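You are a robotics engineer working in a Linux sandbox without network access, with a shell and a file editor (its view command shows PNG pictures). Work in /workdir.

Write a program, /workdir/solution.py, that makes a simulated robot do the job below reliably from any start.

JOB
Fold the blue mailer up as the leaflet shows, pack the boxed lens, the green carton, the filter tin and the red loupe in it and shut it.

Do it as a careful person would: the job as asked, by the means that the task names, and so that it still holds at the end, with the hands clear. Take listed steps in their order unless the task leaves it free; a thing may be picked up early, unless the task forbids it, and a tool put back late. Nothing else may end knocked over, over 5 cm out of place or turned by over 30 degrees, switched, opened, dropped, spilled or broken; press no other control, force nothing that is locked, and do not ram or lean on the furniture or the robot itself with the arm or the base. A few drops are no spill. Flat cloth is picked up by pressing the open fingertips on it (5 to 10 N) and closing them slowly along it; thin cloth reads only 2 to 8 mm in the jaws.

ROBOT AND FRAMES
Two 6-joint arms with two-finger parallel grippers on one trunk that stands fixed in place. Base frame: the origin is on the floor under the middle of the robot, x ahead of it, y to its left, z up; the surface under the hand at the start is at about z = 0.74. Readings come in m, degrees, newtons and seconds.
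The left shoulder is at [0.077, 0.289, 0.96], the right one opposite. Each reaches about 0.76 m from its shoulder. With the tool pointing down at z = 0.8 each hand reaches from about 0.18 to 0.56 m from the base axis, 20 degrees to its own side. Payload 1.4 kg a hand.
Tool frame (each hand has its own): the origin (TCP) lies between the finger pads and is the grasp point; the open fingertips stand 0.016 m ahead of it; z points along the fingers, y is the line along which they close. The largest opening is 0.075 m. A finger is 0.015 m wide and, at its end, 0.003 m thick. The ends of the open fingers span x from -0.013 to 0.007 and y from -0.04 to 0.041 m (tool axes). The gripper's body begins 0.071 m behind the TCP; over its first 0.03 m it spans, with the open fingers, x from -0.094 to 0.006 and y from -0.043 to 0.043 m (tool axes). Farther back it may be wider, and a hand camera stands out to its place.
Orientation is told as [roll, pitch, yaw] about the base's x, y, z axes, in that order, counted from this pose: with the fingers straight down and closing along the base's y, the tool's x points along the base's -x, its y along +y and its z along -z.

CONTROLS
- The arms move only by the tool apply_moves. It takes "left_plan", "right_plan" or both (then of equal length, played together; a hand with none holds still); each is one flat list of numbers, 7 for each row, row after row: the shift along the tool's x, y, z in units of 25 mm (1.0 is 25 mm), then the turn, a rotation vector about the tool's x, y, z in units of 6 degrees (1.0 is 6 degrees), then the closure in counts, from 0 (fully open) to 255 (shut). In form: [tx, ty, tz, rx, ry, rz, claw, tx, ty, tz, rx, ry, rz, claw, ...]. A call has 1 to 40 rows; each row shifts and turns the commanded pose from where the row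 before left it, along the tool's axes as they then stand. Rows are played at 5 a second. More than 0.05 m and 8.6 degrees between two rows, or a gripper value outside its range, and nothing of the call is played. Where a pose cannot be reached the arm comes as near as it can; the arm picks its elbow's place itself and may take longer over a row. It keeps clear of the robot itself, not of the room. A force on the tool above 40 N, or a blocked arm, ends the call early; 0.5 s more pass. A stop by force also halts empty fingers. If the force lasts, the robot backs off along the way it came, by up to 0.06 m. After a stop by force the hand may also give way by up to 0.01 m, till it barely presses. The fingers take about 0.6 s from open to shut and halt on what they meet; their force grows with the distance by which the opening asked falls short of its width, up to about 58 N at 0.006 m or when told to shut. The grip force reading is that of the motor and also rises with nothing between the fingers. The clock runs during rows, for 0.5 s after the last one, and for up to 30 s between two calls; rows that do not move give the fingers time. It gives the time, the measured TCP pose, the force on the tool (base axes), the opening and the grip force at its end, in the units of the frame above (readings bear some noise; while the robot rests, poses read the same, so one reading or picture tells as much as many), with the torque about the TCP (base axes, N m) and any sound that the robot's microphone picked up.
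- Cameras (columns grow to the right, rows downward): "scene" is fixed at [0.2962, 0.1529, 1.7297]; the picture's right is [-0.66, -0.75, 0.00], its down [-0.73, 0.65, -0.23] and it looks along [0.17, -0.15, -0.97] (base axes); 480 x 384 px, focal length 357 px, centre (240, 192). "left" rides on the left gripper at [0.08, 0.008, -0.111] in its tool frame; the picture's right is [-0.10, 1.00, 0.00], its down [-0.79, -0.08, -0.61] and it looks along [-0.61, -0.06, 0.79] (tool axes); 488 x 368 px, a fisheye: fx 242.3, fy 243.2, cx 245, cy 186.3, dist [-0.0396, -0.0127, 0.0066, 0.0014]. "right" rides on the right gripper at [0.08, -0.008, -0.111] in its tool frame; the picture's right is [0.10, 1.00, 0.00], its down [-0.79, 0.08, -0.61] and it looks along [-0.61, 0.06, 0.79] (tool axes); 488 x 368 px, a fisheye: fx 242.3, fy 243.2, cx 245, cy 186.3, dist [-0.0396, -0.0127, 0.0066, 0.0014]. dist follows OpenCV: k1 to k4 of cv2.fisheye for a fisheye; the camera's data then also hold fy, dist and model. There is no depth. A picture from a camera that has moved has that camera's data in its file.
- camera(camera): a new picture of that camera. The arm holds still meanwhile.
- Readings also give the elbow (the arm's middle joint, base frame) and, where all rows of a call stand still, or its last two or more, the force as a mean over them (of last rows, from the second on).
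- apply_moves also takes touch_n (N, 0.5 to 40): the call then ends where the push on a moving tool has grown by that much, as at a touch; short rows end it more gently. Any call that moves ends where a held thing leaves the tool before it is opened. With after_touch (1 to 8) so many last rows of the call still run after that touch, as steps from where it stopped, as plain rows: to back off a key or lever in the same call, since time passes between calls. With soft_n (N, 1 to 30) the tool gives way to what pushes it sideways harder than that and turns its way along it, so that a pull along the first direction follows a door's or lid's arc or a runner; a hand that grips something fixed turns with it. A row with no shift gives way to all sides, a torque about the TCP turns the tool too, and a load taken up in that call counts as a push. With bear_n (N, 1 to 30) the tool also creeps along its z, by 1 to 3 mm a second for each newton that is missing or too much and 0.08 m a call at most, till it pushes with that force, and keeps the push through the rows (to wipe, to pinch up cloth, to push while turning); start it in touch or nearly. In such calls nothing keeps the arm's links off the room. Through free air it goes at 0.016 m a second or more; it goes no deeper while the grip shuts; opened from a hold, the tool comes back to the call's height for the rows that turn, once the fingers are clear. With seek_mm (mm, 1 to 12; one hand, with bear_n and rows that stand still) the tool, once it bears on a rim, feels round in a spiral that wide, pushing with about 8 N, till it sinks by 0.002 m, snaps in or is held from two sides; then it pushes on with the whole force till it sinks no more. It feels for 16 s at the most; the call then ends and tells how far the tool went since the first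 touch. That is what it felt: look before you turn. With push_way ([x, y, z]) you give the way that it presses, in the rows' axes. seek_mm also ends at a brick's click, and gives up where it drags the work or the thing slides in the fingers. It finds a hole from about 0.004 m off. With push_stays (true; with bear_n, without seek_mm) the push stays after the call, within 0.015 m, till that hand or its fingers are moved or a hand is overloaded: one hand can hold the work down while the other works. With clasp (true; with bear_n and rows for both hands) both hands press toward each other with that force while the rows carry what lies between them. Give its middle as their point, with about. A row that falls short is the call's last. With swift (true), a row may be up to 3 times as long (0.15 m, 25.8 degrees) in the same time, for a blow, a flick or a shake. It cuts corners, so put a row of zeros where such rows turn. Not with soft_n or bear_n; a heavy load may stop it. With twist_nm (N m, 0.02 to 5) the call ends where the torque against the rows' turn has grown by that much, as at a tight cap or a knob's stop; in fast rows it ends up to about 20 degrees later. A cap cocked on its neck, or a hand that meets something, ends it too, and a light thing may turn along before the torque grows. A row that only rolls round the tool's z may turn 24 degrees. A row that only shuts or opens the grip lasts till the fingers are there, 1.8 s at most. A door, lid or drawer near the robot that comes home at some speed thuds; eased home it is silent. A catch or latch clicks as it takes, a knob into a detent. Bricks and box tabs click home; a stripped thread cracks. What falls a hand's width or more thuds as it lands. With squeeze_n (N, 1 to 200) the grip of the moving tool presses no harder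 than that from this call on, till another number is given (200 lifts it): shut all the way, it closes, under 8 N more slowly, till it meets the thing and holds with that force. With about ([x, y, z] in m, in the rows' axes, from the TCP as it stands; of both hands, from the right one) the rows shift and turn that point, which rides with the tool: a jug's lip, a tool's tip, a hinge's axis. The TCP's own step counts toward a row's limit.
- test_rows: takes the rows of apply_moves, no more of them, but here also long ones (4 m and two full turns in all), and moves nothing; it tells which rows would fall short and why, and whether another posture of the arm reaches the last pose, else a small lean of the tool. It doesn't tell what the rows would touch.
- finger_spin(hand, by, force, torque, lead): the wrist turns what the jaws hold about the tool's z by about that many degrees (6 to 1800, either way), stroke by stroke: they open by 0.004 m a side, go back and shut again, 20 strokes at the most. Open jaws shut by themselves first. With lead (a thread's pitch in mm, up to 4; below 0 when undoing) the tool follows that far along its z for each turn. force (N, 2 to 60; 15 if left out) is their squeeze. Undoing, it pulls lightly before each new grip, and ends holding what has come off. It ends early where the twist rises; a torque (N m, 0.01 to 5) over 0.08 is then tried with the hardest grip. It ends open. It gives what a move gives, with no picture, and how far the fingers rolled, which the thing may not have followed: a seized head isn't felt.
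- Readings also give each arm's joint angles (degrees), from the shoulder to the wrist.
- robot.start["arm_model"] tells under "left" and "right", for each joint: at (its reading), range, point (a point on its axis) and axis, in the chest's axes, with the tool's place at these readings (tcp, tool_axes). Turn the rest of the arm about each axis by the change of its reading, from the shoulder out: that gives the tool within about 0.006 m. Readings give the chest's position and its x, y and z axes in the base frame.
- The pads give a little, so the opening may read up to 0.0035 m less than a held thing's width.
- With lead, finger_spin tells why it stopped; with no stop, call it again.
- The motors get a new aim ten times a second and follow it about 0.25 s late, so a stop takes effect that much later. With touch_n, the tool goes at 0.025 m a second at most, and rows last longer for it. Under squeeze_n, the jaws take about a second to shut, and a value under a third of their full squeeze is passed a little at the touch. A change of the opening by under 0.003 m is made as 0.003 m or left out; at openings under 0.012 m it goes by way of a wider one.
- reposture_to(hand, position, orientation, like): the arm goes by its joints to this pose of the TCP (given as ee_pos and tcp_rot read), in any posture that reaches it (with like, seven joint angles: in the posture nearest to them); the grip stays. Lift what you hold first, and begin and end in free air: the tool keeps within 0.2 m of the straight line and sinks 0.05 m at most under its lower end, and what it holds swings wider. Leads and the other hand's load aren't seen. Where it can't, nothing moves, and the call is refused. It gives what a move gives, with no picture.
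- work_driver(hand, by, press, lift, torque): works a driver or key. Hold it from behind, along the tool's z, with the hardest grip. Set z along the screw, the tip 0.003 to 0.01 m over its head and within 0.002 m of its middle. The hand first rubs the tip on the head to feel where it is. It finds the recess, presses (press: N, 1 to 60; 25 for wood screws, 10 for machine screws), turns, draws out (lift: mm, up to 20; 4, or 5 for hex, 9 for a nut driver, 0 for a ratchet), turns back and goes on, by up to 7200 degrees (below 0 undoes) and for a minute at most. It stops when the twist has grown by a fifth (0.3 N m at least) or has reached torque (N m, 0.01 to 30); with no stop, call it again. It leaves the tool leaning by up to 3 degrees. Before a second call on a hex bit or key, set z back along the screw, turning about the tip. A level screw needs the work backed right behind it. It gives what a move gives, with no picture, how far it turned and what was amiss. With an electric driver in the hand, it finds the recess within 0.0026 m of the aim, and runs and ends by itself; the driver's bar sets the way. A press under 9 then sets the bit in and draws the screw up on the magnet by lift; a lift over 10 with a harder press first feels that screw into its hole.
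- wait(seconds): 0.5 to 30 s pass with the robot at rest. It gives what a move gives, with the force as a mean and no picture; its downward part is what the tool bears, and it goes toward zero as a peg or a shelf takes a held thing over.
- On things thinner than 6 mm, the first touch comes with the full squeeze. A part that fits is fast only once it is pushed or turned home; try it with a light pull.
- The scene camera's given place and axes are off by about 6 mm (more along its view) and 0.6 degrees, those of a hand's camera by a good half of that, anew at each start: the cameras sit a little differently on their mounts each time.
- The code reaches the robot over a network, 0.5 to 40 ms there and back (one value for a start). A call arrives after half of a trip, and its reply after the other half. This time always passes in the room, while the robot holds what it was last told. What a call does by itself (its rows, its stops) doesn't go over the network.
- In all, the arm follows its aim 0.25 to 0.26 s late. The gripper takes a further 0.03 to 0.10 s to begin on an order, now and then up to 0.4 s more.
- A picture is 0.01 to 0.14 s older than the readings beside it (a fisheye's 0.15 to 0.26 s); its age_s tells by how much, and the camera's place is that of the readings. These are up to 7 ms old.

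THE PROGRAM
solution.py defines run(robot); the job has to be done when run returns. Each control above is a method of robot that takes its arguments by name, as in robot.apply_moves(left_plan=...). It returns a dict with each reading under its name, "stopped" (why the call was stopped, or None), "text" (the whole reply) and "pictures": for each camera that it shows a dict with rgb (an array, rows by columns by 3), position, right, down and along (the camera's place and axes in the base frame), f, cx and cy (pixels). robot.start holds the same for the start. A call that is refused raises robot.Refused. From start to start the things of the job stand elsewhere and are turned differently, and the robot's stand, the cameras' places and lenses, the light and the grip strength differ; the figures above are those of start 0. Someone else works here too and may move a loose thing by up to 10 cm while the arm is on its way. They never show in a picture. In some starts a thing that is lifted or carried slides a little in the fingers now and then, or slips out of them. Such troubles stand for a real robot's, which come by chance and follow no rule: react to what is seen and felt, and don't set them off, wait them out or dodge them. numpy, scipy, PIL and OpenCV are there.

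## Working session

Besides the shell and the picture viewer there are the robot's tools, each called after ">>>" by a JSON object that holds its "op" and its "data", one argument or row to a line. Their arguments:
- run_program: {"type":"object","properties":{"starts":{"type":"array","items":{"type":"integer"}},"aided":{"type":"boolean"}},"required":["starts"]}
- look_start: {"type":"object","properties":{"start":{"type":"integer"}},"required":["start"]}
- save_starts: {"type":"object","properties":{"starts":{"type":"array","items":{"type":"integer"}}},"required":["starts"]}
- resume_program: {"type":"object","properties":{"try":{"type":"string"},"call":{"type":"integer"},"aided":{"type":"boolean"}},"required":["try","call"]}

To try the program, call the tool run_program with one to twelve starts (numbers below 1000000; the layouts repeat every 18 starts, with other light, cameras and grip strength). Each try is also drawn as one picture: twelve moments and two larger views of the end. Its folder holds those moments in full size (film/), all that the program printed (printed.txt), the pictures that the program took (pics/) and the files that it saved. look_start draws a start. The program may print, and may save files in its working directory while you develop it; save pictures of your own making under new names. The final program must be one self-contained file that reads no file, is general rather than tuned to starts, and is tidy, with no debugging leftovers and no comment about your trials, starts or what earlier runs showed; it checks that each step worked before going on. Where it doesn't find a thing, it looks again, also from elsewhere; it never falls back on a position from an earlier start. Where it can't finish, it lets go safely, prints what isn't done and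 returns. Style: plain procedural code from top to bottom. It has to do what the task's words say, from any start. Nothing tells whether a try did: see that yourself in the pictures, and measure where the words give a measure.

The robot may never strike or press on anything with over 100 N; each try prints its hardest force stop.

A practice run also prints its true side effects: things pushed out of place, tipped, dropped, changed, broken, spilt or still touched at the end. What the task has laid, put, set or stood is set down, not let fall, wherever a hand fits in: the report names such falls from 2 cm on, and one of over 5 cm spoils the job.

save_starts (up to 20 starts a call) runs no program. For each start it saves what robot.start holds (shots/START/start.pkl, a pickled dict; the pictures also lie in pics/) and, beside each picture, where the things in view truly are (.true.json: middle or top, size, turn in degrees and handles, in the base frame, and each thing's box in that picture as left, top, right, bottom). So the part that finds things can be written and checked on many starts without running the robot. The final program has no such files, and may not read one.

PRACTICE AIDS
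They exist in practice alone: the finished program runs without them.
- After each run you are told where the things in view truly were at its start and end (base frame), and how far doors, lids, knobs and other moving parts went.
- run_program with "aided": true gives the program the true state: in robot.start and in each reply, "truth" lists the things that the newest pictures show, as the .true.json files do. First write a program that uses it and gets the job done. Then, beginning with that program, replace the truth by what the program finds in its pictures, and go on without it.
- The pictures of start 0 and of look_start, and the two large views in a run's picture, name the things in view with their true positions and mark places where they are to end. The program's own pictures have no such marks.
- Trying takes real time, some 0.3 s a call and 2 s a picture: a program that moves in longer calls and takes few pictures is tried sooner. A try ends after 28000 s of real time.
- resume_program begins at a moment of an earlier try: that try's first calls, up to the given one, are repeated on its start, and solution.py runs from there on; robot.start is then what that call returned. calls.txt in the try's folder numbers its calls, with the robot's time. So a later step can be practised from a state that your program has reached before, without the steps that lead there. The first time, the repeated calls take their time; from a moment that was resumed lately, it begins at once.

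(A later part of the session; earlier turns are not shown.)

```bash
cd /workdir && cat src/e_start.py src/e_tpush.py
```

```text
# ---------------------------------------------------------------- measuring the arms

def choose_rest(hand, view):
    """A waiting pose in which the arm leaves the scene camera a view of the work."""
    work = np.array([(x, y, TABLE) for x in np.linspace(0.2, 0.6, 5) for y in np.linspace(-0.27, 0.27, 7)])
    poses = []
    for out in range(15, 76, 15):
        frame = own_frame(hand, 0.06, 0.3 * hand.side, out * hand.side)
        pose = mark(hand, (0, 250, 170), (0, 10, 0), frame=frame)[:2]
        free = sample(free_pixels(view, blocking_balls(hand, true_solve(hand, *pose)[0], 0)), project(view, work), 0)
        poses.append((free.sum() - out / 15, pose))
    hand.rest = max(poses, key=lambda pose: pose[0])[1]


def survey_poses(hand, count):
    """Poses all over the work place from which the hand's camera sees the flat mailer, in a short order."""
    chance, around, poses = np.random.default_rng(1), obstacles(hand), []
    middle = card_points(world.box).mean(0)
    for _ in range(3000):
        place = chance.uniform((-80, 290, 55), (220, 500, 150))
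        tool = chance.uniform((-30, -15, -30), (110, 50, 50))
        pose = mark(hand, place, tool, OPEN, frame=own_frame(hand))
        toward = pose[1].T @ (middle - pose[0]) - [0.08, 0, -0.111]
        if len(poses) < count and toward @ [-0.61, 0, 0.79] > 0.65 * np.linalg.norm(toward):
            q, miss = true_solve(hand, *pose[:2])
            if miss < 1e-4 and joint_margin(hand.arm, q) > 8 and clearance(hand, q, OPEN / 1000, around) > 0.025:
                poses.append((q, pose))
    q, order = hand.q, []
    while poses:
        q, pose = poses.pop(np.argmin([np.linalg.norm((q - pose[0]) * SWEEP) for pose in poses]))
        order.append(pose)
    return order


def fit_camera(view, spread, reaches):
    """How far the camera is off, to judge by the flat mailer's outline."""
    return fit_outline(view, lambda x: (world.box, nudged(view, x)), np.repeat(spread, 3), reaches)


def survey(hand):
    """Pictures of the flat mailer from many poses, each with the camera's pose that it shows."""
    views = []
    for pose in survey_poses(hand, 22):
        travel(hand, pose)
        glide(hand, pose, pose)
        view = look(hand.name)
        error, covariance, hits, share = fit_camera(view, (3.0, 10.0), (30, 30, 20, 12, 8, 5, 3, 3))
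        log('view', hits, round(share, 2), error)
        if hits > 60 and share > 0.6:
            view.shown = nudged(view, error)
            view.weight = np.linalg.cholesky(np.linalg.inv(covariance + np.diag(np.repeat([0.15, 0.6], 3) ** 2))).T
            views.append(view)
    rest(hand)
    return views


def calibrate(views):
    """Fit both arms and the mailer's place to the surveys."""
    origin = np.array([world.box["x"], world.box["y"], 0])

    def errors(x):
        turn, shift, rows = rot(Z, x[2]), np.r_[x[:2], 0], []
        for hand, terms in zip(world.hands.values(), x[3:].reshape(2, -1)):
            hand.true = bent_arm(hand.arm, terms)
            for view in views[hand.name]:
                R, t = hand_camera(hand, view)
                off = np.r_[np.degrees(rotvec(turn @ view.shown[0] @ R.T)), (turn @ (view.shown[1] - origin) + origin + shift - t) * 1000]
                rows.append(view.weight @ off)
        return np.concatenate(rows)

    spread = np.r_[0.012, 0.012, 1, BEND_SPREAD, BEND_SPREAD]
    x = descend(errors, descend(errors, 0 * spread, spread, 2)[0], spread, 2, 2.5)[0]
    misfit = np.median(np.abs(errors(x)))
    log('TIP cal', round(misfit, 2), [len(v) for v in views.values()], x[:3], x[3:9].round(1), x[63:69].round(1))
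    for name, change in zip(("x", "y", "yaw"), x):
        world.box[name] += change
    for hand in world.hands.values():
        hand.aim = true_pose(hand, hand.q)
    return misfit


def measure_robot():
    """Find the flat mailer, and use its known outline to measure the arms and the cameras."""
    view = look("scene")
    for hand in world.hands.values():
        choose_rest(hand, view)
        rest(hand)
    view = look("scene")
    world.box, share = fit_mailer(view, search_mailer(view, {}), {})
    world.far = find_leaflet(view)
    calibrate({hand.name: survey(hand) for hand in world.hands.values()})
    world.scene_error, _, hits, share = fit_camera(look("scene"), (0.6, 6.0), (8, 5, 3, 2))
    log('TIP scene', world.scene_error.round(1), hits, round(share, 2))
# ---------------------------------------------------------------- sliding the flat mailer into place
# Places on the table are complex numbers here: x + iy.

FRICTION_CENTRE, FRICTION_RADIUS = 0.045j, 0.135
CORNERS = np.array([(side * x + 1j * y) / 1000 for side in (1, -1)
                    for x, y in ((70, 283), (131, 209), (218, 55), (218, -55), (135, -112), (90, -117))])


def make_pushes():
    """Pushes on the edges, in the mailer's frame: the fingertip's way, and the shift and turn that the mailer makes."""
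    edges = [(0, 283, -90), (45, 283, -90), (78, 252, 180), (108, 216.5, -108), (131, 188, 180), (145, 82, 180), (195, 55, -90),
             (215, 0, 180), (195, -55, 90), (145, -82, 180), (75, -117, 90), (35, -117, 90)]
    edges += [(-x, y, 180 - inward) for x, y, inward in edges if x]
    ways, shifts, turns = [], [], []
    for (x, y, inward), aside, length in itertools.product(edges, (-20, 0, 20), (0.015, 0.03, 0.05, 0.08, 0.12, 0.17, 0.23)):
        normal, force = np.exp(1j * np.radians([inward, inward + aside]))
        place = (x + 1j * y) / 1000
        moment = (np.conj(place - FRICTION_CENTRE) * force).imag + 1e-6
        pole = FRICTION_CENTRE + 1j * force * FRICTION_RADIUS ** 2 / moment
        spins = np.exp(1j * np.linspace(0, np.sign(moment) * length / abs(place - pole), 9))
        ways.append([place - 0.018 * normal, *(pole + (place - 0.003 * normal - pole) * spins)])
        shifts.append(pole - pole * spins[-1])
        turns.append(spins[-1])
    return np.array(ways), np.array(shifts), np.array(turns)


def off_station(place, spin):
    """How far the mailer is from lying with its lid to the left or right, in units of what is allowed."""
    x = np.clip(0.39, world.far - 0.36, world.far - 0.24)
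    goals = ((x - 0.02j, np.exp(-0.18j)), (x + 0.02j, -np.exp(0.18j)))
    return np.min([np.hypot(np.abs(place - goal) / 0.018, np.angle(spin / facing) / 0.09) for goal, facing in goals], 0)


def plan_pushes():
    """First pushes of the best series that bring the mailer to its station: each is the fingertip's way."""
    ways, shifts, turns = make_pushes()
    place, spin = np.array([world.box["x"] + 1j * world.box["y"]]), np.exp(1j * np.radians([world.box["yaw"]]))
    start, things = place + spin * ways, np.array([x + 1j * y for x, y, _ in world.items.values()])
    far = max(world.far, (place + spin * CORNERS).real.max() + 0.005)
    spent, first, found = np.zeros(1), None, []
    for _ in range(5):
        tips = place[:, None, None] + spin[:, None, None] * ways[:, ::3]
        place, spin = (place[:, None] + spin[:, None] * shifts).ravel(), np.outer(spin, turns).ravel()
        spent = (spent[:, None] + 1 + 5 * np.abs(ways[:, -1] - ways[:, 1])).ravel()
        first = np.arange(len(ways)) if first is None else np.repeat(first, len(ways))
        tips, corners = tips.reshape(len(place), -1), place[:, None] + spin[:, None] * CORNERS
        reach = np.min([np.abs(tips - 0.06 - 0.3j * side).max(1) for side in (1, -1)], 0)
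        allowed = (reach < 0.56) & (tips.real.min(1) > max(world.far - 0.42, 0.2)) & (tips.real.max(1) < world.far - 0.02)
        allowed &= (corners.real.min(1) > 0.15) & (corners.real.max(1) < far)
        allowed &= (place + spin * FRICTION_CENTRE).real > world.far - 0.38
        for thing in things:
            allowed &= np.abs(np.c_[tips, corners] - thing).min(1) > 0.05
        off = off_station(place, spin)
        best = np.argsort(np.where(allowed, spent + off, np.inf))[:min(allowed.sum(), 400)]
        place, spin, spent, first = place[best], spin[best], spent[best], first[best]
        found += zip(spent + 2 * np.maximum(off[best], 0.4), first)
    return [start[index] for index in dict.fromkeys(index for _, index in sorted(found))]


def push_along(way):
    """Move the shut fingertips along this way on the table. Tells whether an arm could do so."""
    options = []
    for hand in world.hands.values():
        around = obstacles(hand)
        bearing = np.degrees(np.angle(way.mean() - 0.06 - 0.3j * hand.side))
        for turn, pitch in itertools.product((0, 45, -45, 90, -90), (20, 30, 42)):
            marks = [mark(hand, (0, 0, z), (0, pitch, 0), frame=own_frame(hand, tip.real, tip.imag, bearing + turn))
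                     for tip, z in [(way[0], 50), *((tip, -1) for tip in way), (way[-1], 50)]]
            raised = [(p + 0.03 * Z, *others) for p, *others in marks[1:-1:3]]
            options.append((min(ease(hand, raised, around), 22) - abs(turn) / 20 - abs(pitch - 25) / 10, hand, marks))
    room, hand, marks = max(options, key=lambda option: option[0])
    if room < 10:
        return False
    travel(hand, marks[0])
    glide(hand, *marks[1:], step=10)
    note(hand, 'pushed')
    rest(hand)
    return True


def station_mailer():
    for _ in range(14):
        off = off_station(world.box["x"] + 1j * world.box["y"], np.exp(1j * np.radians(world.box["yaw"])))
        log('TIP off', round(off, 1), *(round(world.box[k], 3) for k in ('x', 'y', 'yaw')))
        if off < 1:
            return
        if not any(map(push_along, plan_pushes()[:20])):
            raise Trouble("no push brings the mailer into place")
        view = look("scene")
        world.box, share = fit_mailer(view, search_mailer(view, {}), {})
    raise Trouble("the mailer does not come into place")
```

```bash
cd /workdir && cat src/f_fold.py
```

```text
# ---------------------------------------------------------------- folding

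def hold(hand, u, v, tool, push=0, load=20, z=1, aside=0):
    """Press the card down with the shut fingertips."""
    travel(hand, mark(hand, (u - aside, v, z + 30), tool))
    glide(hand, mark(hand, (u, v, z), tool), mark(hand, (u, v, z), tool, force=(-push, 0, -load)))


def let_go(hand, shift=(0, 0, 90)):
    glide(hand, shifted(hand, (0, 0, 3)))
    glide(hand, shifted(hand, shift), step=20)
    rest(hand)


def crack(hand, hinge, length, v=0, end=((36, 13, -1.5), (50, 12.4, -3.5))):
    """Break the crease of a flap that lies flat: push on its edge with a pad and lift it by friction."""
    def pad(r, z, push=0, lift=0):
        return mark(hand, (hinge + r, v, z), (0, 0, 12), 57, 1, (-push, 0, lift))

    travel(hand, pad(length + 9, 90))
    glide(hand, pad(length + 9, 15), step=20)
    path = [pad(length + 9, 0), pad(length + 5, 0, 0, -2)] + [pad(length - 2, 0, push, -2) for push in (3, 5, 8, 13)]
    for angle, push, lift in ((7, 13, 1.4), (13, 13, 2), (22, 13, 1.4), *end):
        r, z = polar(length - 2, angle)
        path.append(pad(r, z + 2, push, lift))
    glide(hand, *path, step=4)
    note(hand, 'crack', 1)
    glide(hand, pad(r + 3, z, 2), pad(length + 25, z + 5), step=8)
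    glide(hand, pad(length + 25, 80), step=20)


def swing(hand, hinge, v, stations, pitch=15):
    """Push a flap round with the shut fingertips. A station: radius, angle, the hand's roll, force."""
    marks = []
    for radius, angle, roll, force in stations:
        cos, sin = polar(1, angle)
        marks.append(mark(hand, (hinge + radius * cos, v, radius * sin + 1.5), (0, pitch, roll),
                          force=(-force * sin, 0, force * cos)))
    glide(hand, *marks)
    note(hand, stations[-1][:2])


def raise_flap(hand, hinge, length, v):
    """Get under a cracked flap and push it past the upright."""
    glide(hand, mark(hand, (hinge + length + 14, v, 30), (0, 15, 40)), step=20)
    r = length - 13
    swing(hand, hinge, v, [(length + 14, 1, 40, 0), (r + 4, 3, 40, 1), (r + 2, 20, 40, 3), (r, 45, 40, 4),
                           (r, 70, 40, 5), (r, 95, 40, 5), (r, 115, 40, 5), (r - 2, 135, 40, 6)])


def leave_flap(hand, hinge, v, radius):
    """Let a flap that is pressed over come back slowly."""
    swing(hand, hinge, v, [(radius, 140, 40, 3), (radius - 2, 115, 40, 0), (radius, 90, 40, 0), (radius + 10, 60, 40, 0)])


def fold_double(hand, hinge, length):
    """Fold a flap right over onto its neighbour, so that it then stays a little past the upright."""
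    crack(hand, hinge, length)
    raise_flap(hand, hinge, length, 0)
    r = length - 16
    swing(hand, hinge, 0, [(r, 160, 35, 7), (r, 178, 32, 8), (r, 178, 32, 14)])
    leave_flap(hand, hinge, 0, r)
    let_go(hand)
    let_go(other(hand), (0, 0, 40))


def press_wall(hand, v, force):
    """Press a wall over until its ears stop it, so that it then stays nearly upright."""
    swing(hand, 59, v, [(43, 150, 40, 12), (43, 150, 42, force)])
    leave_flap(hand, 59, v, 44)


def lift_by_flap(hand, hinge, length, angle):
    """Break the crease of a flat panel: take the flap that stands at its end and lift it."""
    def grip(z, gap, turn=0):
        r, z = rot(Z, turn)[:2, :2] @ [length - 4, z]
        return mark(hand, (hinge + r, 0, z), (0, 10, -0.7 * turn), gap)

    travel(hand, grip(100, 45))
    glide(hand, grip(24, 45), step=12)
    glide(hand, grip(24, 0), grip(24, 0), grip(24, 0), grip(24, 0))
    glide(hand, *(grip(24, 0, turn) for turn in np.linspace(5, angle, 5)))
    note(hand, 'lifted')
    glide(hand, grip(24, 0, angle / 2.5), step=10)
    glide(hand, *[grip(24, 45, angle / 2.5)] * 3, grip(90, 45, angle / 2.5), step=12)


def start_front_wall(hand):
    hold(other(hand), 0, 20, (0, 10, 45), push=4)
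    crack(hand, 59, 58, 28)
    world.box["front"] = 25
    rest(hand)
    let_go(other(hand), (0, 0, 40))


def fold_tuck(hand):
    hold(other(hand), -160, 0, (90, 42, 0), push=6)
    fold_double(hand, 232, 51)


def fold_back_wall(hand):
    hold(other(hand), 44, 0, (0, 10, 53))
    lift_by_flap(hand, 59, 173, 42)
    glide(hand, mark(hand, (262, 0, 110), (0, 15, 45)), mark(hand, (262, 0, 20), (0, 15, 45)), step=20)
    note(hand, 'rest')
    swing(hand, 59, 0, [(200, 4, 45, 0), (160, 7, 48, 0), (155, 25, 50, 1), (140, 42, 50, 1)])
    swing(hand, 59, 0, [(95, 55, 50, 2), (50, 72, 45, 4), (47, 95, 40, 5), (47, 112, 40, 5), (43, 126, 40, 6)])
    world.box["back"] = 132
    let_go(other(hand), (90, 0, 25))
    press_wall(hand, 0, 22)
    world.box["back"] = 82
    let_go(hand, (150, 0, 0))


def fold_front_wall(hand):
    hold(other(hand), 30, -30, (35, 25, -20), push=4, aside=20)
    travel(hand, mark(hand, (131, 40, 60), (0, 15, 40)))
    raise_flap(hand, 59, 58, 40)
    press_wall(hand, 40, 16)
    world.box["front"] = 82
    let_go(hand)
    let_go(other(hand), (-30, 0, 30))


def turn_mailer(hand, x, y):
    """Take the front wall and slide the mailer to this place, with its lid away from the robot."""
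    box = world.box
    first = np.array([box["x"], box["y"], wrap(box["yaw"], 90)])
    last = np.array([x, y, first[2] + wrap(-90 - box["yaw"])])

    def grip(z, gap, share=0):
        frame = own_frame(hand, *(first + (last - first) * share))
        return mark(hand, (-62, -28, z), (0, 20, 0), gap, frame=frame)

    travel(hand, grip(100, 45))
    glide(hand, grip(28, 45), step=12)
    glide(hand, *[grip(28, 0)] * 4)
    glide(hand, *(grip(32, 0, share) for share in np.linspace(0, 1, 19)), grip(28, 0, 1), step=8)
    note(hand, 'carried')
    box.update(x=x, y=y, yaw=-90)
    glide(hand, *[grip(28, 45, 1)] * 3, grip(100, 45, 1), step=12)
    rest(hand)


def hold_front(hand, load=12, push=0):
    """Take the front wall, which sets it upright, and press the mailer down by it."""
    def grip(v, z, gap, force=(0, 0, 0)):
        return mark(hand, (40, v, z), (90, 42, 0), gap, force=force)

    if hand.gap > 0 or not hand.force.any():
        travel(hand, grip(-65, 95, 45))
        glide(hand, grip(-63, 20, 45), step=12)
        glide(hand, *[grip(-59, 20, 0)] * 4)
        world.box["front"] = 90
    glide(hand, grip(-59, 20, 0), grip(-59, 20, 0, (-push, 0, -load)))
    note(hand, 'front')


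def leave_front(hand):
    glide(hand, shifted(hand), *[shifted(hand, gap=35)] * 3)
    glide(hand, shifted(hand, (0, -3, 75)), step=15)
    rest(hand)


def turn_ear(hand, end, stations):
    """Lead an ear round its upright crease with the shut fingertips. A station: the ear's angle, the tool's angles."""
    marks = []
    for angle, tool in stations:
        cos, sin = polar(1, angle)
        marks.append(mark(hand, (90 + 38 * cos + 5 * sin, end * (61 - 38 * sin + 5 * cos), 18), tool))
    glide(hand, *marks)
    note(hand, 'ear')
    tool = stations[4][1]
    glide(hand, *marks[-2:-5:-1], mark(hand, (135, end * 10, 18), tool), mark(hand, (150, -10, 90), tool), step=10)
    note(hand, 'left')


def fold_back_ear(hand):
    travel(hand, mark(hand, (200, 100, 60), (0, 0, 50)))
    glide(hand, mark(hand, (160, 100, 18), (0, 0, 50)), step=12)
    turn_ear(hand, 1, [(-45, (0, 0, 50)), (0, (0, 0, 50)), (30, (0, 0, 50)), (60, (0, 10, 45)), (90, (0, 25, 35)),
                       (120, (0, 40, 25)), (150, (0, 45, 20)), (175, (0, 45, 20))])


def fold_front_ear(hand):
    travel(hand, mark(hand, (125, -105, 80), (50, 42, 0)))
    turn_ear(hand, -1, [(-55, (50, 42, 0)), (0, (50, 42, 0)), (30, (45, 42, 0)), (60, (35, 35, 10)), (90, (20, 20, 20)),
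                        (120, (10, 14, 25)), (150, (0, 12, 28)), (175, (0, 12, 28))])


def right_back_wall(hand):
    """Push the back wall upright from behind the lid's wing: if it leans, its ear stands too high for the side wall."""
    travel(hand, mark(hand, (165, 125, 120), (0, 0, 50)))
    glide(hand, *(mark(hand, (u, v, 120), (0, 0, 50)) for u, v in ((116, 125), (116, 57), (116, 95), (165, 95))), step=8)


def raise_side(hand):
    """Stand a cracked side up with the inner fingertip, and open the hand meanwhile."""
    def tip(radius, angle, force, roll=42, gap=0):
        cos, sin = polar(1, angle)
        place = (93 + radius * cos + 2 * sin, -8, radius * sin + 2)
        return mark(hand, place, (0, 45 - 0.4 * roll, roll), gap, -1, (-force * sin, 0, force * cos))

    travel(hand, tip(150, 20, 0))
    glide(hand, tip(138, 1.5, 0), step=8); note(hand, "low", -1)
    glide(hand, tip(110, 2, 0), step=8); note(hand, "under", -1)
    for a in [(106, 12, 1), (96, 22, 2), (82, 34, 2), (73, 48, 3, 42, 10), (71, 66, 3, 36, 35), (71, 80, 3, 30, 55), (71, 88, 3, 26, 55)]:
        glide(hand, tip(*a)); note(hand, a[:2], -1)


def roll_side(hand):
    """Fold the narrow top of a side, then lead its inner wall down while the outer finger backs the outer wall."""
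    for u, v, z, roll, gap, force in (
            (92, -6, 73, 26, 55, (-8, 0, -3)), (89, -4, 73, 26, 55, (-9, 0, -5)), (83, 0, 69, 26, 52, (-6, 0, -8)),
            (78, 4, 61, 26, 45, (-3, 0, -9)), (75, 8, 65, 26, 42, (-1, 0, -2)), (60, 12, 63, 25, 45, (-2, 0, -2)),
            (56, 14, 48, 10, 44, (-1, 0, -4)), (58, 14, 38, 0, 40, (0, 0, -5)), (63, 14, 29, 0, 35, (0, 0, -6)),
            (69, 14, 22, 0, 29, (0, 0, -5)), (76, 14, 18, 0, 22, (0, 0, -3))):
        glide(hand, mark(hand, (u, v, z), (0, 45 - 0.4 * roll, roll), gap, -1, force))
        note(hand, (u, z), -1)


def lock_side(hand):
    """Pinch the wall, so that its tabs stand over their slots, press on its top with the palm and ease the grip."""
    def palm(z, gap, load):
        return mark(hand, (90, 14, z), (0, 45, 0), gap, force=(0, 0, -load), at=PALM)

    for a in [(15, 18, 3), (15, 0, 3), (13, 0, 22), (13, 7, 22), (13, 10, 22), (13, 14, 22), (13, 20, 0), (18, 30, 0), (70, 30, 0)]:
        glide(hand, *[palm(*a)] * 3)
        note(hand, a, 1)


def at_wing(hand, radius, angle, z, tool, gap, finger=0, force=0, behind=0):
    """A mark on the arc of a wing, with the lid upright."""
    cos, sin = polar(1, angle)
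    place = (82 + radius * cos + behind * sin, 60 - radius * sin + behind * cos, z)
    return mark(hand, place, tool, gap, finger, (-force * sin, -force * cos, 0))


def twist_wing(hand):
    """Break a wing's crease by turning the wing between the fingers."""
    def grip(radius, angle, gap):
        return at_wing(hand, radius, angle, 120 + (radius - 22) / 2, (90 - angle, 60, 0), gap)

    travel(hand, grip(85, 0, 40))
    glide(hand, grip(22, 0, 40), step=12)
    glide(hand, *[grip(22, 0, 0)] * 4, *(grip(22, angle, 0) for angle in range(10, 61, 10)))
    note(hand, 'turned')
    glide(hand, grip(22, 30, 0), *[grip(22, 30, 25)] * 3, grip(75, 30, 25), step=10)
    world.box["wing" + hand.name[0].upper()] = 28


def wrap_wing(hand):
    """Fold a wing flat onto the lid with one finger while the other backs the lid."""
    def tip(radius, angle, gap, force=0):
        return at_wing(hand, radius, angle, 102, (90, 68, 0), gap, -1, force, 3)

    travel(hand, tip(75, -5, 50))
    glide(hand, tip(38, -5, 50), step=10)
    glide(hand, *(tip(*station) for station in (
        (38, 25, 50, 1), (38, 50, 55, 3), (37, 75, 58, 3), (35, 100, 58, 3), (32, 125, 46, 3), (29, 150, 28, 3),
        (27, 172, 12, 2), (27, 176, 0), (27, 176, 0), (27, 176, 0))))
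    note(hand, 'wrapped')
    glide(hand, tip(27, 150, 30), tip(33, 110, 58), tip(50, 60, 62), tip(90, 30, 62))
    world.box["wing" + hand.name[0].upper()] = 95
```

```bash
cd /workdir && cat src/g_pack.py dev/h.py
```

```text
# ---------------------------------------------------------------- packing and shutting

def grasp_mark(hand, frame, pitch, gap, back=0, up=0, roll=0):
    """The hand on a thing that stands at the frame's origin, or drawn back and up from there (mm)."""
    return mark(hand, (0, -2 - back, 7 + up), (0, pitch, roll), gap, frame=frame)


def way_in(hand, frame, pitch, gap):
    back, up = polar(65, 90 - pitch)
    return [grasp_mark(hand, frame, pitch, gap, back, up + 25), grasp_mark(hand, frame, pitch, gap, 10, 25),
            grasp_mark(hand, frame, pitch, gap)]


def grasps(name, pitches, turns):
    """Ways to take a thing, the easiest first: (ease, hand, heading, pitch). At no turn it is taken by its ends."""
    x, y, yaw = world.items[name]
    headings = range(-160, 181, 20) if ITEMS[name].round else [yaw + 90 + turn for turn in turns]
    found = []
    for hand in world.hands.values():
        around = obstacles(hand, name)
        for heading, pitch in itertools.product(headings, pitches):
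            room = ease(hand, way_in(hand, own_frame(hand, x, y, heading), pitch, OPEN), around)
            found.append((min(room, 50) + 30 * min(hand.side * y, 0) - pitch / 10, hand, heading, pitch))
    return sorted(found, key=lambda grasp: -grasp[0])


def pick(hand, name, heading, pitch):
    frame = own_frame(hand, *world.items[name][:2], heading)
    marks = way_in(hand, frame, pitch, OPEN)
    travel(hand, marks[0])
    snap(hand.name)
    glide(hand, *marks[1:])
    glide(hand, *[grasp_mark(hand, frame, pitch, 0)] * 8, squeeze_n=8)
    note(hand, 'grip')
    hand.load = name
    glide(hand, grasp_mark(hand, frame, pitch, 0, 0, 10), grasp_mark(hand, frame, pitch, 0, 20, 100), step=10)
    note(hand, 'lifted')
    snap(hand.name)


def lower_into_mailer(hand, name):
    item, box = ITEMS[name], world.box
    origin = np.array([box["x"], box["y"], 0]) + rot(Z, box["yaw"]) @ [-item.place[0], item.place[1], 0] / 1000
    frame = own_frame(hand, *origin[:2], box["yaw"] + 90)
    way = ((50, 105, 0), (50, 45, 0), (30, 15, 0), (5, 7, 0)) if item.place[1] > 0 else ((10, 105, 8), (9, 33, 8), (6, 15, 3), (4, 5, 0))
    roll = -5 * np.sign(hand.side * item.place[0])       # away from the wall and the wing

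    def marks(gap):
        return [grasp_mark(hand, frame, item.pitch + lean, gap, back, up, roll) for back, up, lean in (*way, (0, 3, 0))]

    travel(hand, marks(0)[0])
    glide(hand, *marks(0)[1:])
    note(hand, 'set')
    gap, hand.load = item.size[0] + 6, None
    glide(hand, *[marks(gap)[-1]] * 4, *marks(gap)[-2::-1], squeeze_n=200)
    note(hand, 'out')
    world.items[name] = (*origin[:2], box["yaw"])
    rest(hand)


def park(name):
    """Stand a thing at the side of the table, turned so that it can be packed from there."""
    item, plans = ITEMS[name], []
    for room, hand, heading, pitch in grasps(name, (0, 15, 30, 45), (0, 90, 180, 270))[:3]:
        turn = 0 if item.round else wrap(heading - world.items[name][2] - 90, 180)
        around = obstacles(hand, name)
        for x, facing, flip in itertools.product((0.39, 0.45, 0.51, 0.57), range(-60, 61, 30), (1, -1)):
            put, take = (own_frame(hand, x, 0.4 * hand.side, facing + extra) for extra in (turn * flip, 0))
            rooms = [ease(hand, way_in(hand, frame, lean, OPEN), around) for frame, lean in ((put, pitch), (take, item.pitch))]
            plans.append((min(room, *rooms) + min(*rooms, 70) / 4, hand, heading, pitch, put, facing))
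    _, hand, heading, pitch, put, facing = max(plans, key=lambda plan: plan[0])
    log('TIP','park', name, _, hand.name, heading, pitch, put[0], facing)
    pick(hand, name, heading, pitch)
    travel(hand, way_in(hand, put, pitch, 0)[0])
    glide(hand, *way_in(hand, put, pitch, 0)[1:])
    hand.load = None
    marks = way_in(hand, put, pitch, OPEN)
    glide(hand, *[marks[-1]] * 3, *marks[-2::-1], squeeze_n=200)
    world.items[name] = (*put[0][:2], facing + 90)
    rest(hand)


def pack(name):
    if grasps(name, [ITEMS[name].pitch], (0, 180))[0][0] < 8:
        park(name)
        snap(); true_box()
    room, hand, heading, pitch = grasps(name, [ITEMS[name].pitch], (0, 180))[0]
    log('TIP',name, room, hand.name, heading, pitch)
    pick(hand, name, heading, pitch)
    lower_into_mailer(hand, name)


def astride(hand, lid, tuck, lean, gap, on_lid=4, on_tuck=1.5):
    """One fingertip on the lid and one on the tuck flap, to both sides of their crease."""
    (along, out), (down, front) = (np.array([polar(1, angle + 90), polar(1, angle)]) for angle in (lid, lid + tuck))
    back = np.linalg.solve(np.c_[along, down], 2 * (out - front) - polar(gap, lean))[0]
    v, z = 59 + (115 - back) * along + 2 * out
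    return mark(hand, (0, v, z), (90, 25, -lean), gap, 1, (0, *(-on_lid * out - on_tuck * front)))


def shut_lid(hand):
    """Lead the lid down with one finger while the other keeps the tuck flap in, then press the lid home."""
    def tip(v, z, lean, gap, load=0):
        return mark(hand, (0, v, z), (90, 25, -lean), gap, 1, (0, 0, -load))

    travel(hand, tip(68, 215, 0, 48))
    glide(hand, tip(68, 178, 0, 48))
    for a in [(0, 105, 0, 42, 0, 2), (15, 110, 3, 40, 3), (30, 114, 6, 38), (45, 117, 12, 38), (58, 120, 20, 38), (67, 120, 25, 38), (75, 118, 28, 38)]:
        glide(hand, astride(hand, *a)); note(hand, a[:2], 1)
    for a in [(-18, 80, 10, 55, 4), (-26, 70, -5, 70, 5), (-32, 60, -8, 70, 6), (-32, 60, -8, 70, 14), (-32, 60, -8, 70), (-32, 100, -8, 70)]:
        glide(hand, tip(*a)); note(hand, a, 1)
    rest(hand)
# dev harness: exec()s the parts of src/ into this namespace
import glob,pickle,json,sys,os,copy
sys.path.insert(0,'/workdir/dev')
for _f in sorted(glob.glob('/workdir/src/[a-y]_*.py')): exec(compile(open(_f).read(),_f,'exec'))
import model as _m
np.set_printoptions(suppress=True,linewidth=200,precision=3)
D=SimpleNamespace(dry=False,n=0,truth={},pics=[],sounds=[],warn={},tag='')
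def log(*a):
    if D.dry: return
    with open('log.txt','a') as f: print(*a,file=f)
class Spy:
    def __init__(s,r):
        s.r=r;s.start=r.start;s.Refused=getattr(r,'Refused',KeyError);s.eat(r.start)
    def eat(s,r):
        for t in r.get('truth',[]): D.truth[t['name'].replace('blue mailer ','')]=t
        for k in ('sound','sounds','heard'):
            if r.get(k): D.sounds.append(str(r[k]))
        D.sounds+=[l for l in r.get('text','').split('\n') if 'click' in l or 'thud' in l]
    def __getattr__(s,n):
        def f(**k):
            r=getattr(s.r,n)(**k);D.n+=1;s.eat(r)
            if n=='camera' and not D.dry: D.pics.append(dict(n=D.n,tag=D.tag,cam=k['camera'],pic=r['pictures'][k['camera']],truth=r.get('truth'),reply={a:b for a,b in world.reply.items() if a not in('pictures','truth','text')},box=dict(world.box)))
            return r
        return f
def true_angles(): return {n:D.truth[w]['now'] for n,w in _m.TRUE.items() if w in D.truth}
def true_box():
    if D.dry: return
    m=D.truth['blue mailer'];world.box.update(x=m['centre'][0],y=m['centre'][1],yaw=m['yaw'],**true_angles());true_items()
def state():
    m=D.truth['blue mailer'];a=true_angles();old=getattr(D,'shown',{});a.update(X=m['centre'][0]*1000,Y=m['centre'][1]*1000,yaw=m['yaw'],tilt=m['tilt'])
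    ch={k:v for k,v in a.items() if abs(v-old.get(k,0))>=1.5};D.shown={**old,**ch}
    return ' '.join(f'{k}={v:.0f}' for k,v in ch.items())
def note(hand,t='',finger=0):
    if D.dry: return
    F=box_frame(hand)[1].T@world.reply[hand.name+'_force']
    log('TIP',D.n,hand.name[0],t,np.round(fingertip(hand,finger)).astype(int),'F',np.round(F).astype(int),'g%.0f'%read_gap(hand),'o%.0f'%np.linalg.norm(world.reply[other(hand).name+'_force']),state(),*set(D.sounds));D.sounds=[]
def snap(*cams):
    for c in cams or ('scene',): world.robot.camera(camera=c)
def keep(name):
    if D.dry: return
    log('TIP == keep',name,'call',D.n,state())
    pickle.dump(dict(w={k:v for k,v in vars(world).items() if k not in('robot','reply')},n=D.n,truth=D.truth),open(f'keep_{name}.pkl','wb'))
def old_cal(hand,B):
    hand.true=SimpleNamespace(at=B['at']-B['off'],range=B['rng'],points=B['pt'],axes=B['ax'],tcp=B['tcp'],R=B['R'],sag=B['sag'],mount_turn=B['mR'],mount_shift=B['mt']);take_over(hand)
def begin(robot,cal=None,keepfile=None):
    world.robot=Spy(robot);world.reply=robot.start;world.box={};world.far=0.6;world.items={};world.scene_error=np.zeros(6)
    if keepfile:
        k=pickle.load(open(glob.glob(f'/workdir/runs/{keepfile[0]}*/keep_{keepfile[1]}.pkl')[0],'rb'));vars(world).update(k['w']);D.n=k['n'];D.truth={**k['truth'],**D.truth}
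        for h in world.hands.values(): vars(h).setdefault('load',None);h.force=h.force if len(h.force)==6 else wrench(h.force,h.aim[1]@TIP)
        if D.dry: D.truth=k['truth'];robot.sync()
        else: world.reply=world.robot.wait(seconds=0.5)
    else:
        world.hands={1:make_hand('left',1),-1:make_hand('right',-1)}
        if cal:
            B=pickle.load(open(f'/workdir/dev/{cal}.pkl','rb'))
            for h in world.hands.values(): old_cal(h,B[h.name])
    if (cal or keepfile) and not hasattr(world.hands[1],'rest'): v=look('scene');[choose_rest(h,v) for h in world.hands.values()]
    if cal or keepfile: dry,D.dry=D.dry,False;true_box();D.dry=dry
    return world.hands[1],world.hands[-1]
def finish():
    if not D.dry: pickle.dump(D.pics,open('pics.pkl','wb'))
    for k,v in D.warn.items(): print('  near',k,v)
def panel_points():
    if not hasattr(D,'pp'):
        D.pp={}
        for n,v in _m.PAN.items():
            P=np.array(v[3],np.float32);g=np.mgrid[P[:,0].min():P[:,0].max()+1:6,P[:,1].min():P[:,1].max()+1:6].reshape(2,-1).T
            e=np.vstack([np.linspace(a,b,int(np.linalg.norm(a-b)/4)+2) for a,b in zip(P,np.roll(P,1,0))])
            g=np.vstack([e]+[p for p in g if cv2.pointPolygonTest(P,tuple(map(float,p)),False)>0]);D.pp[n]=np.c_[g/1000,np.zeros(len(g))]
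    F=_m.frames(world.box);R=rot(Z,world.box['yaw']);t=np.array([world.box['x'],world.box['y'],.7415])
    return {n:(P@F[n][0].T+F[n][1])@R.T+t for n,P in D.pp.items()}
_send=send
def send(hand,path,**k):
    if D.dry and world.box:
        from scipy.spatial import cKDTree
        o=other(hand);O=arm_balls(o,o.q,o.gap);q=hand.q;PP=panel_points();names=sum([[n]*len(P) for n,P in PP.items()],[]);T=cKDTree(np.vstack(list(PP.values())))
        for p,R,gap,F in path:
            q,e=true_solve(hand,p,R,q);B=arm_balls(hand,q,gap);C=B[np.r_[2:11,13:len(B)]];d,i=T.query(C[:,:3]);d-=C[:,3]
            at=np.round(box_frame(hand)[1].T@(p+R@TIP-box_frame(hand)[0])*1000).astype(int)
            for key,v,lim in [('other',ball_gap(B,O)*1e3,20),('trunk',min(trunk_gap(B),trunk_gap(arm_balls(hand,q+lead(hand,q,F),gap)))*1e3,12),('cmdother',ball_gap(arm_balls(hand,q+lead(hand,q,F),gap),arm_balls(o,o.q+lead(o,o.q,o.force),o.gap))*1e3,10),('joint',joint_margin(hand.arm,q),4),('miss',-e*1e3,-1),('table',(C[:,2]-C[:,3]).min()*1e3-740,3),(names[i[d.argmin()]],d.min()*1e3,4)]:
                kk=(D.tag,hand.name[0],key)
                if v<lim and v<D.warn.get(kk,(1e9,))[0]: D.warn[kk]=(round(v),at)
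    return _send(hand,path,**k)
class Fake:
    def __init__(s,n):
        s.start=pickle.load(open(f'/workdir/shots/{n}/start.pkl','rb'));s.r=dict(s.start,text='',stopped=None);D.dry=True
        s.start['truth']=json.load(open(f'/workdir/shots/{n}/pics/000_scene.true.json'))['things']
    def sync(s):
        for h in world.hands.values():
            p,R=chain(h.arm,h.q)[:2]
            s.r.update({h.name+'_ee_pos':p,h.name+'_tcp_rot':Rotation.from_matrix(R@DOWN).as_euler('xyz',degrees=True),h.name+'_gripper_width':max(h.gap,0.002),h.name+'_joint angles':np.insert(h.q,2,0)})
        world.reply=s.r
    def apply_moves(s,**k): s.sync();return s.r
    def camera(s,camera): return dict(s.r,pictures=s.start['pictures'])
    def wait(s,seconds): return s.r
def assume(**k):
    if D.dry: world.box.update(k)
def record(f):
    """run f in a dry run; returns the balls of every row"""
    global send
    out=[];s0=send
    def s1(hand,path,**k):
        q=hand.q
        for p,R,gap,F in path: q=true_solve(hand,p,R,q)[0];out.append(arm_balls(hand,q,gap))
        return _send(hand,path,**k)
    send=s1
    try: f()
    finally: send=s0
    return out
def best_hold(hand,path,cands,n=6,gap=0):
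    from scipy.spatial import cKDTree
    P=np.vstack(path[::2]);res=[];PP=np.vstack(list(panel_points().values()));T=cKDTree(PP[PP[:,2]>.748])
    for place,tool in cands:
        m=mark(hand,place,tool,gap);q,e=true_solve(hand,*m[:2])
        if e>1e-3: continue
        B=arm_balls(hand,q,gap/1000);g=[ball_gap(B,P)*1e3-10,(T.query(B[:,:3])[0]-B[:,3]).min()*1e3+5,min(trunk_gap(B),trunk_gap(arm_balls(hand,q+lead(hand,q,wrench(-20*Z,m[1]@TIP)),gap/1000)))*1e3+3,joint_margin(hand.arm,q)*2,((B[:,2]-B[:,3])[np.r_[2:11,13:len(B)]].min()-.74)*1e3+20]
        res.append((round(min(g)),place,tool,np.round(g)))
    for r in sorted(res,key=lambda r:-r[0])[:n]: print(*r)
from contextlib import contextmanager
@contextmanager
def session(robot,cal=None,keepfile=None):
    try: yield begin(robot,cal,keepfile)
    except Exception as e:
        import traceback
        tb=' < '.join(f'{f.name}:{f.lineno}' for f in traceback.extract_tb(e.__traceback__)[:1:-1])
        msg=f'TIP FAIL {type(e).__name__} {e} | {tb} | '+' '.join(l for l in world.reply.get('text','').split('\n') if 'reach' in l or 'short' in l)[:400]
        msg+=' '.join(f" {h.name[0]}:{np.round(fingertip(h))} F{world.reply[h.name+'_force']} q{np.round(h.q)}" for h in world.hands.values()) if world.box else ''
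        log(msg,'' if D.dry else state());D.dry and print(msg)
    finally: finish()
def step(tag,f,*a,**k):
    D.tag=tag;f(*a);assume(**k);snap();true_box();keep(tag)

def true_items():
    for n in ITEMS:
        if n in D.truth: world.items[n]=(*D.truth[n]['centre'][:2],D.truth[n]['yaw'])
def item_state():
    o,A=box_frame(world.hands[1])
    log('TIP items',*[f"{n.split()[1]}{np.round(A.T@(np.array(D.truth[n]['centre'])-o)*1000).astype(int)} {wrap(D.truth[n]['yaw']-world.box['yaw'],180):.0f} t{D.truth[n]['tilt']}" for n in ITEMS if n in D.truth])

def overlay(view,box,pose=None,k=2):
    o=cv2.resize(np.uint8(view.rgb),None,fx=k,fy=k,interpolation=cv2.INTER_CUBIC)
    for rim in card_rims(box,view.t): cv2.polylines(o,[np.int32((project(view,rim,pose)+.5)*k*16-8)],True,(255,255,0),1,cv2.LINE_AA,4)
    return o
def mont(ims,n=4,W=1440,path='/tmp/v.png'):
    w=W//n;h=int(w*ims[0].shape[0]/ims[0].shape[1]);ims=[cv2.resize(i,(w,h),interpolation=cv2.INTER_AREA) for i in ims];ims+=[ims[0]*0]*(-len(ims)%n)
    cv2.imwrite(path,np.vstack([np.hstack(ims[i:i+n]) for i in range(0,len(ims),n)])[...,::-1])
PIV={'front':(0,-59),'back':(0,59),'lid':(0,117.3),'tuck':(0,232),'fear':(90,-88.3),'bear':(90,88.3),'outer':(93,0),'top':(151.5,0),'inner':(158,0),'wing':(82,173)}
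def true_state(T,fresh=None):
    """pose and angles in the true base frame"""
    m=T['blue mailer'];ang={n:T[w]['now'] for n,w in _m.TRUE.items() if w in T};P=panel_poses(dict(x=0,y=0,yaw=0,**ang));A=[[0,0]];B=[m['centre'][:2]]
    for n,w in _m.TRUE.items():
        if w in T and (fresh is None or w in fresh) and (n in('front','back','outerL','outerR') or abs(ang.get(PANELS[n].parent,0))+abs(ang.get(PANELS[PANELS[n].parent].parent,0))+abs(ang.get('back',0))*(n in('tuck','wingL','wingR'))<1):
            p=PIV[n.rstrip('LR')];A.append((P[n][0]@[p[0]*(-1 if n[-1]=='L' else 1)/1e3,p[1]/1e3,0]+P[n][1])[:2]);B.append(T[w]['pivot'][:2])
    A=np.array(A);B=np.array(B);a=A-A.mean(0);b=B-B.mean(0)
    yaw=np.degrees(np.arctan2((a[:,0]*b[:,1]-a[:,1]*b[:,0]).sum(),(a*b).sum())) if len(A)>3 else m['yaw']
    yaw=m['yaw']+np.clip(wrap(yaw-m['yaw']),-.5,.5);c=(B.mean(0)-rot(Z,yaw)[:2,:2]@A.mean(0));c=m['centre'][:2]+np.clip(c-m['centre'][:2],-5e-4,5e-4)
    return dict(x=c[0],y=c[1],yaw=yaw,**ang)
def to_mine(x,y,yaw):
    d,s=getattr(world,'gauge',(0,np.zeros(2)));return (*(rot(Z,d)[:2,:2]@[x,y]+s),yaw+d)
def truth_box():
    b=true_state(D.truth,D.fresh);b['x'],b['y'],b['yaw']=to_mine(b['x'],b['y'],b['yaw']);return b
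def set_gauge():
    if D.dry: return
    b=true_state(D.truth,D.fresh);d=wrap(world.box['yaw']-b['yaw']);world.gauge=(d,np.array([world.box['x'],world.box['y']])-rot(Z,d)[:2,:2]@[b['x'],b['y']])
    log('TIP gauge %.1f %.1f yaw %.2f far %.3f'%((world.box['x']-b['x'])*1e3,(world.box['y']-b['y'])*1e3,d,world.far))
def true_box():
    if not D.dry: world.box.update(truth_box());true_items()
def true_items():
    for n in ITEMS:
        if n in D.truth: world.items[n]=to_mine(*D.truth[n]['centre'][:2],D.truth[n]['yaw'])
D.fresh=None
_look=look
def look(name):
    v=_look(name)
    if not D.dry:
        if D.pics[-1]['truth']: D.fresh={t['name'].replace('blue mailer ','') for t in D.pics[-1]['truth']}
        D.pics[-1].update(view={k:x for k,x in vars(v).items() if k not in('rgb','blue','free')},free=np.packbits(v.free>0),gauge=getattr(world,'gauge',None),all=dict(D.truth),items=dict(world.items))
    return v
def snap(*cams):
    for c in cams or ('scene',): look(c)
```

```bash
cd /workdir && cat t.sh; cat runs/080_start0/log.txt runs/081_start4/log.txt; grep -v view runs/079_start0/log.txt | cut -c1-200; ls runs/079_start0
```

```text
#!/bin/bash
# t.sh [N]: logs of the last N runs
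for d in $(ls -d /workdir/runs/*|tail -${1:-1}); do echo "# $d"; grep -h TIP $d/log.txt | sed 's/TIP //; s/  */ /g; s/\[ /[/g' | grep -E "${2:-.}"; done
TIP left (0, 10, 0):-3.2,3.1,F10 (0, 10, 45):-5.0,2.9,F6 (90, 42, 0):-1.9,3.1,F9 (0, 42, 0):-3.3,3.3,F10 (30, 25, 0):-3.9,2.8,F8 (0, 30, 0):-2.6,-0.4,F8 (0, 15, 40):-3.7,3.0,F7 (0, 0, 12):-1.8,3.0,F10 (60, 25, 0):-2.2,3.7,F16
TIP right (0, 10, 0):-2.0,4.0,F9 (0, 10, 45):-2.7,2.8,F6 (90, 42, 0):-3.2,3.2,F11 (0, 42, 0):-3.1,4.4,F9 (30, 25, 0):-2.4,3.6,F8 (0, 30, 0):-2.9,3.0,F9 (0, 15, 40):-2.3,0.7,F6 (0, 0, 12):-1.7,0.8,F8 (60, 25, 0):-2.8,1.2,F17
TIP left (0, 10, 0):-0.1,-0.1,F8 (0, 10, 45):-0.9,-0.2,F6 (90, 42, 0):-1.9,-0.0,F8 (0, 42, 0):-1.7,0.9,F9
TIP right (0, 10, 0):-0.9,1.2,F6 (0, 10, 45):-3.1,0.3,F7 (90, 42, 0):-0.8,1.2,F8 (0, 42, 0):0.5,1.2,F8
TIP cal 0.52 [22, 18] [0.004 0.006 1.12 ] [-1.8  0.6 -0.1 -0.3 -1.3 -1.3] [ 1.6  0.3  0.1 -4.8  0.4 -0.8]
TIP scene [-0.1  0.3  1.   3.8  5.  11.7] 342 1.0
TIP gauge 6.9 12.1 yaw 1.47 far 0.690
TIP == keep cal call 139 X=554 Y=-24 yaw=78
TIP park red loupe 64.5 right 60 30 [ 0.57 -0.4   0.74] 30
TIP 143 r grip [285  52   7] F [-1 -1  0] g36 o1 
TIP 144 r lifted [306  38 101] F [-1 -1  0] g36 o2 
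TIP park boxed lens 62.08901936448018 left 296.46848942619624 15 [0.39 0.4  0.74] 60
TIP 154 l grip [ 209 -216    7] F [0 0 0] g0 o1 
TIP 155 l lifted [ 225 -230  108] F [ 0  0 -1] g0 o1 
TIP park filter tin 65.32058290354195 right -100 0 [ 0.39 -0.4   0.74] 30
TIP 165 r grip [341 -85   4] F [-1  1  1] g44 o1 
TIP 166 r lifted [322 -86 104] F [ 0  0 -1] g44 o1 
TIP == keep clear call 172 
TIP off 19.9 0.561 -0.012 79.865
TIP 174 r pushed [ 159 -162   50] F [1 1 0] g0 o1 X=474 Y=19 yaw=41
TIP off 11.7 0.48 0.029 42.663
TIP 178 r pushed [ -23 -121   48] F [0 0 0] g0 o1 X=389 Y=88 yaw=18
TIP off 8.7 0.393 0.097 19.143
TIP 182 l pushed [165 118  52] F [ 0  0 -1] g0 o1 X=403 Y=4 yaw=6
TIP off 4.0 0.409 0.013 6.908
TIP 186 l pushed [257  87  49] F [0 2 0] g0 o1 X=401 Y=-5 yaw=4
TIP off 3.4 0.408 0.004 5.204
TIP 190 l pushed [-96 -96  47] F [-1  1 -1] g0 o1 X=397 Y=7 yaw=2
TIP off 3.4 0.404 0.015 3.19
TIP 194 r pushed [-256  -31   42] F [0 1 0] g0 o1 X=408 Y=1 yaw=-6
TIP off 2.4 0.414 0.009 -4.578
TIP 198 l pushed [192 112  47] F [0 0 0] g0 o1 
TIP off 2.4 0.414 0.009 -4.71
TIP 202 l pushed [193 111  47] F [ 0  1 -1] g0 o1 Y=-1
TIP off 2.3 0.413 0.007 -4.962
TIP 206 l pushed [193 112  46] F [-1  0  0] g0 o1 X=396 Y=-15 yaw=-8
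TIP off 1.2 0.403 -0.007 -6.675
TIP 210 l pushed [208 116  46] F [-1  0  0] g0 o1 X=394 Y=-18
TIP off 1.0 0.401 -0.009 -7.166
TIP 214 r pushed [ 93 139  48] F [-2  1 -1] g0 o1 X=392
TIP off 0.9 0.399 -0.009 -7.651
TIP == keep station call 216 
calls.txt
film
film.png
keep_cal.pkl
keep_clear.pkl
keep_station.pkl
log.txt
pics
pics.pkl
printed.txt
solution.py
```

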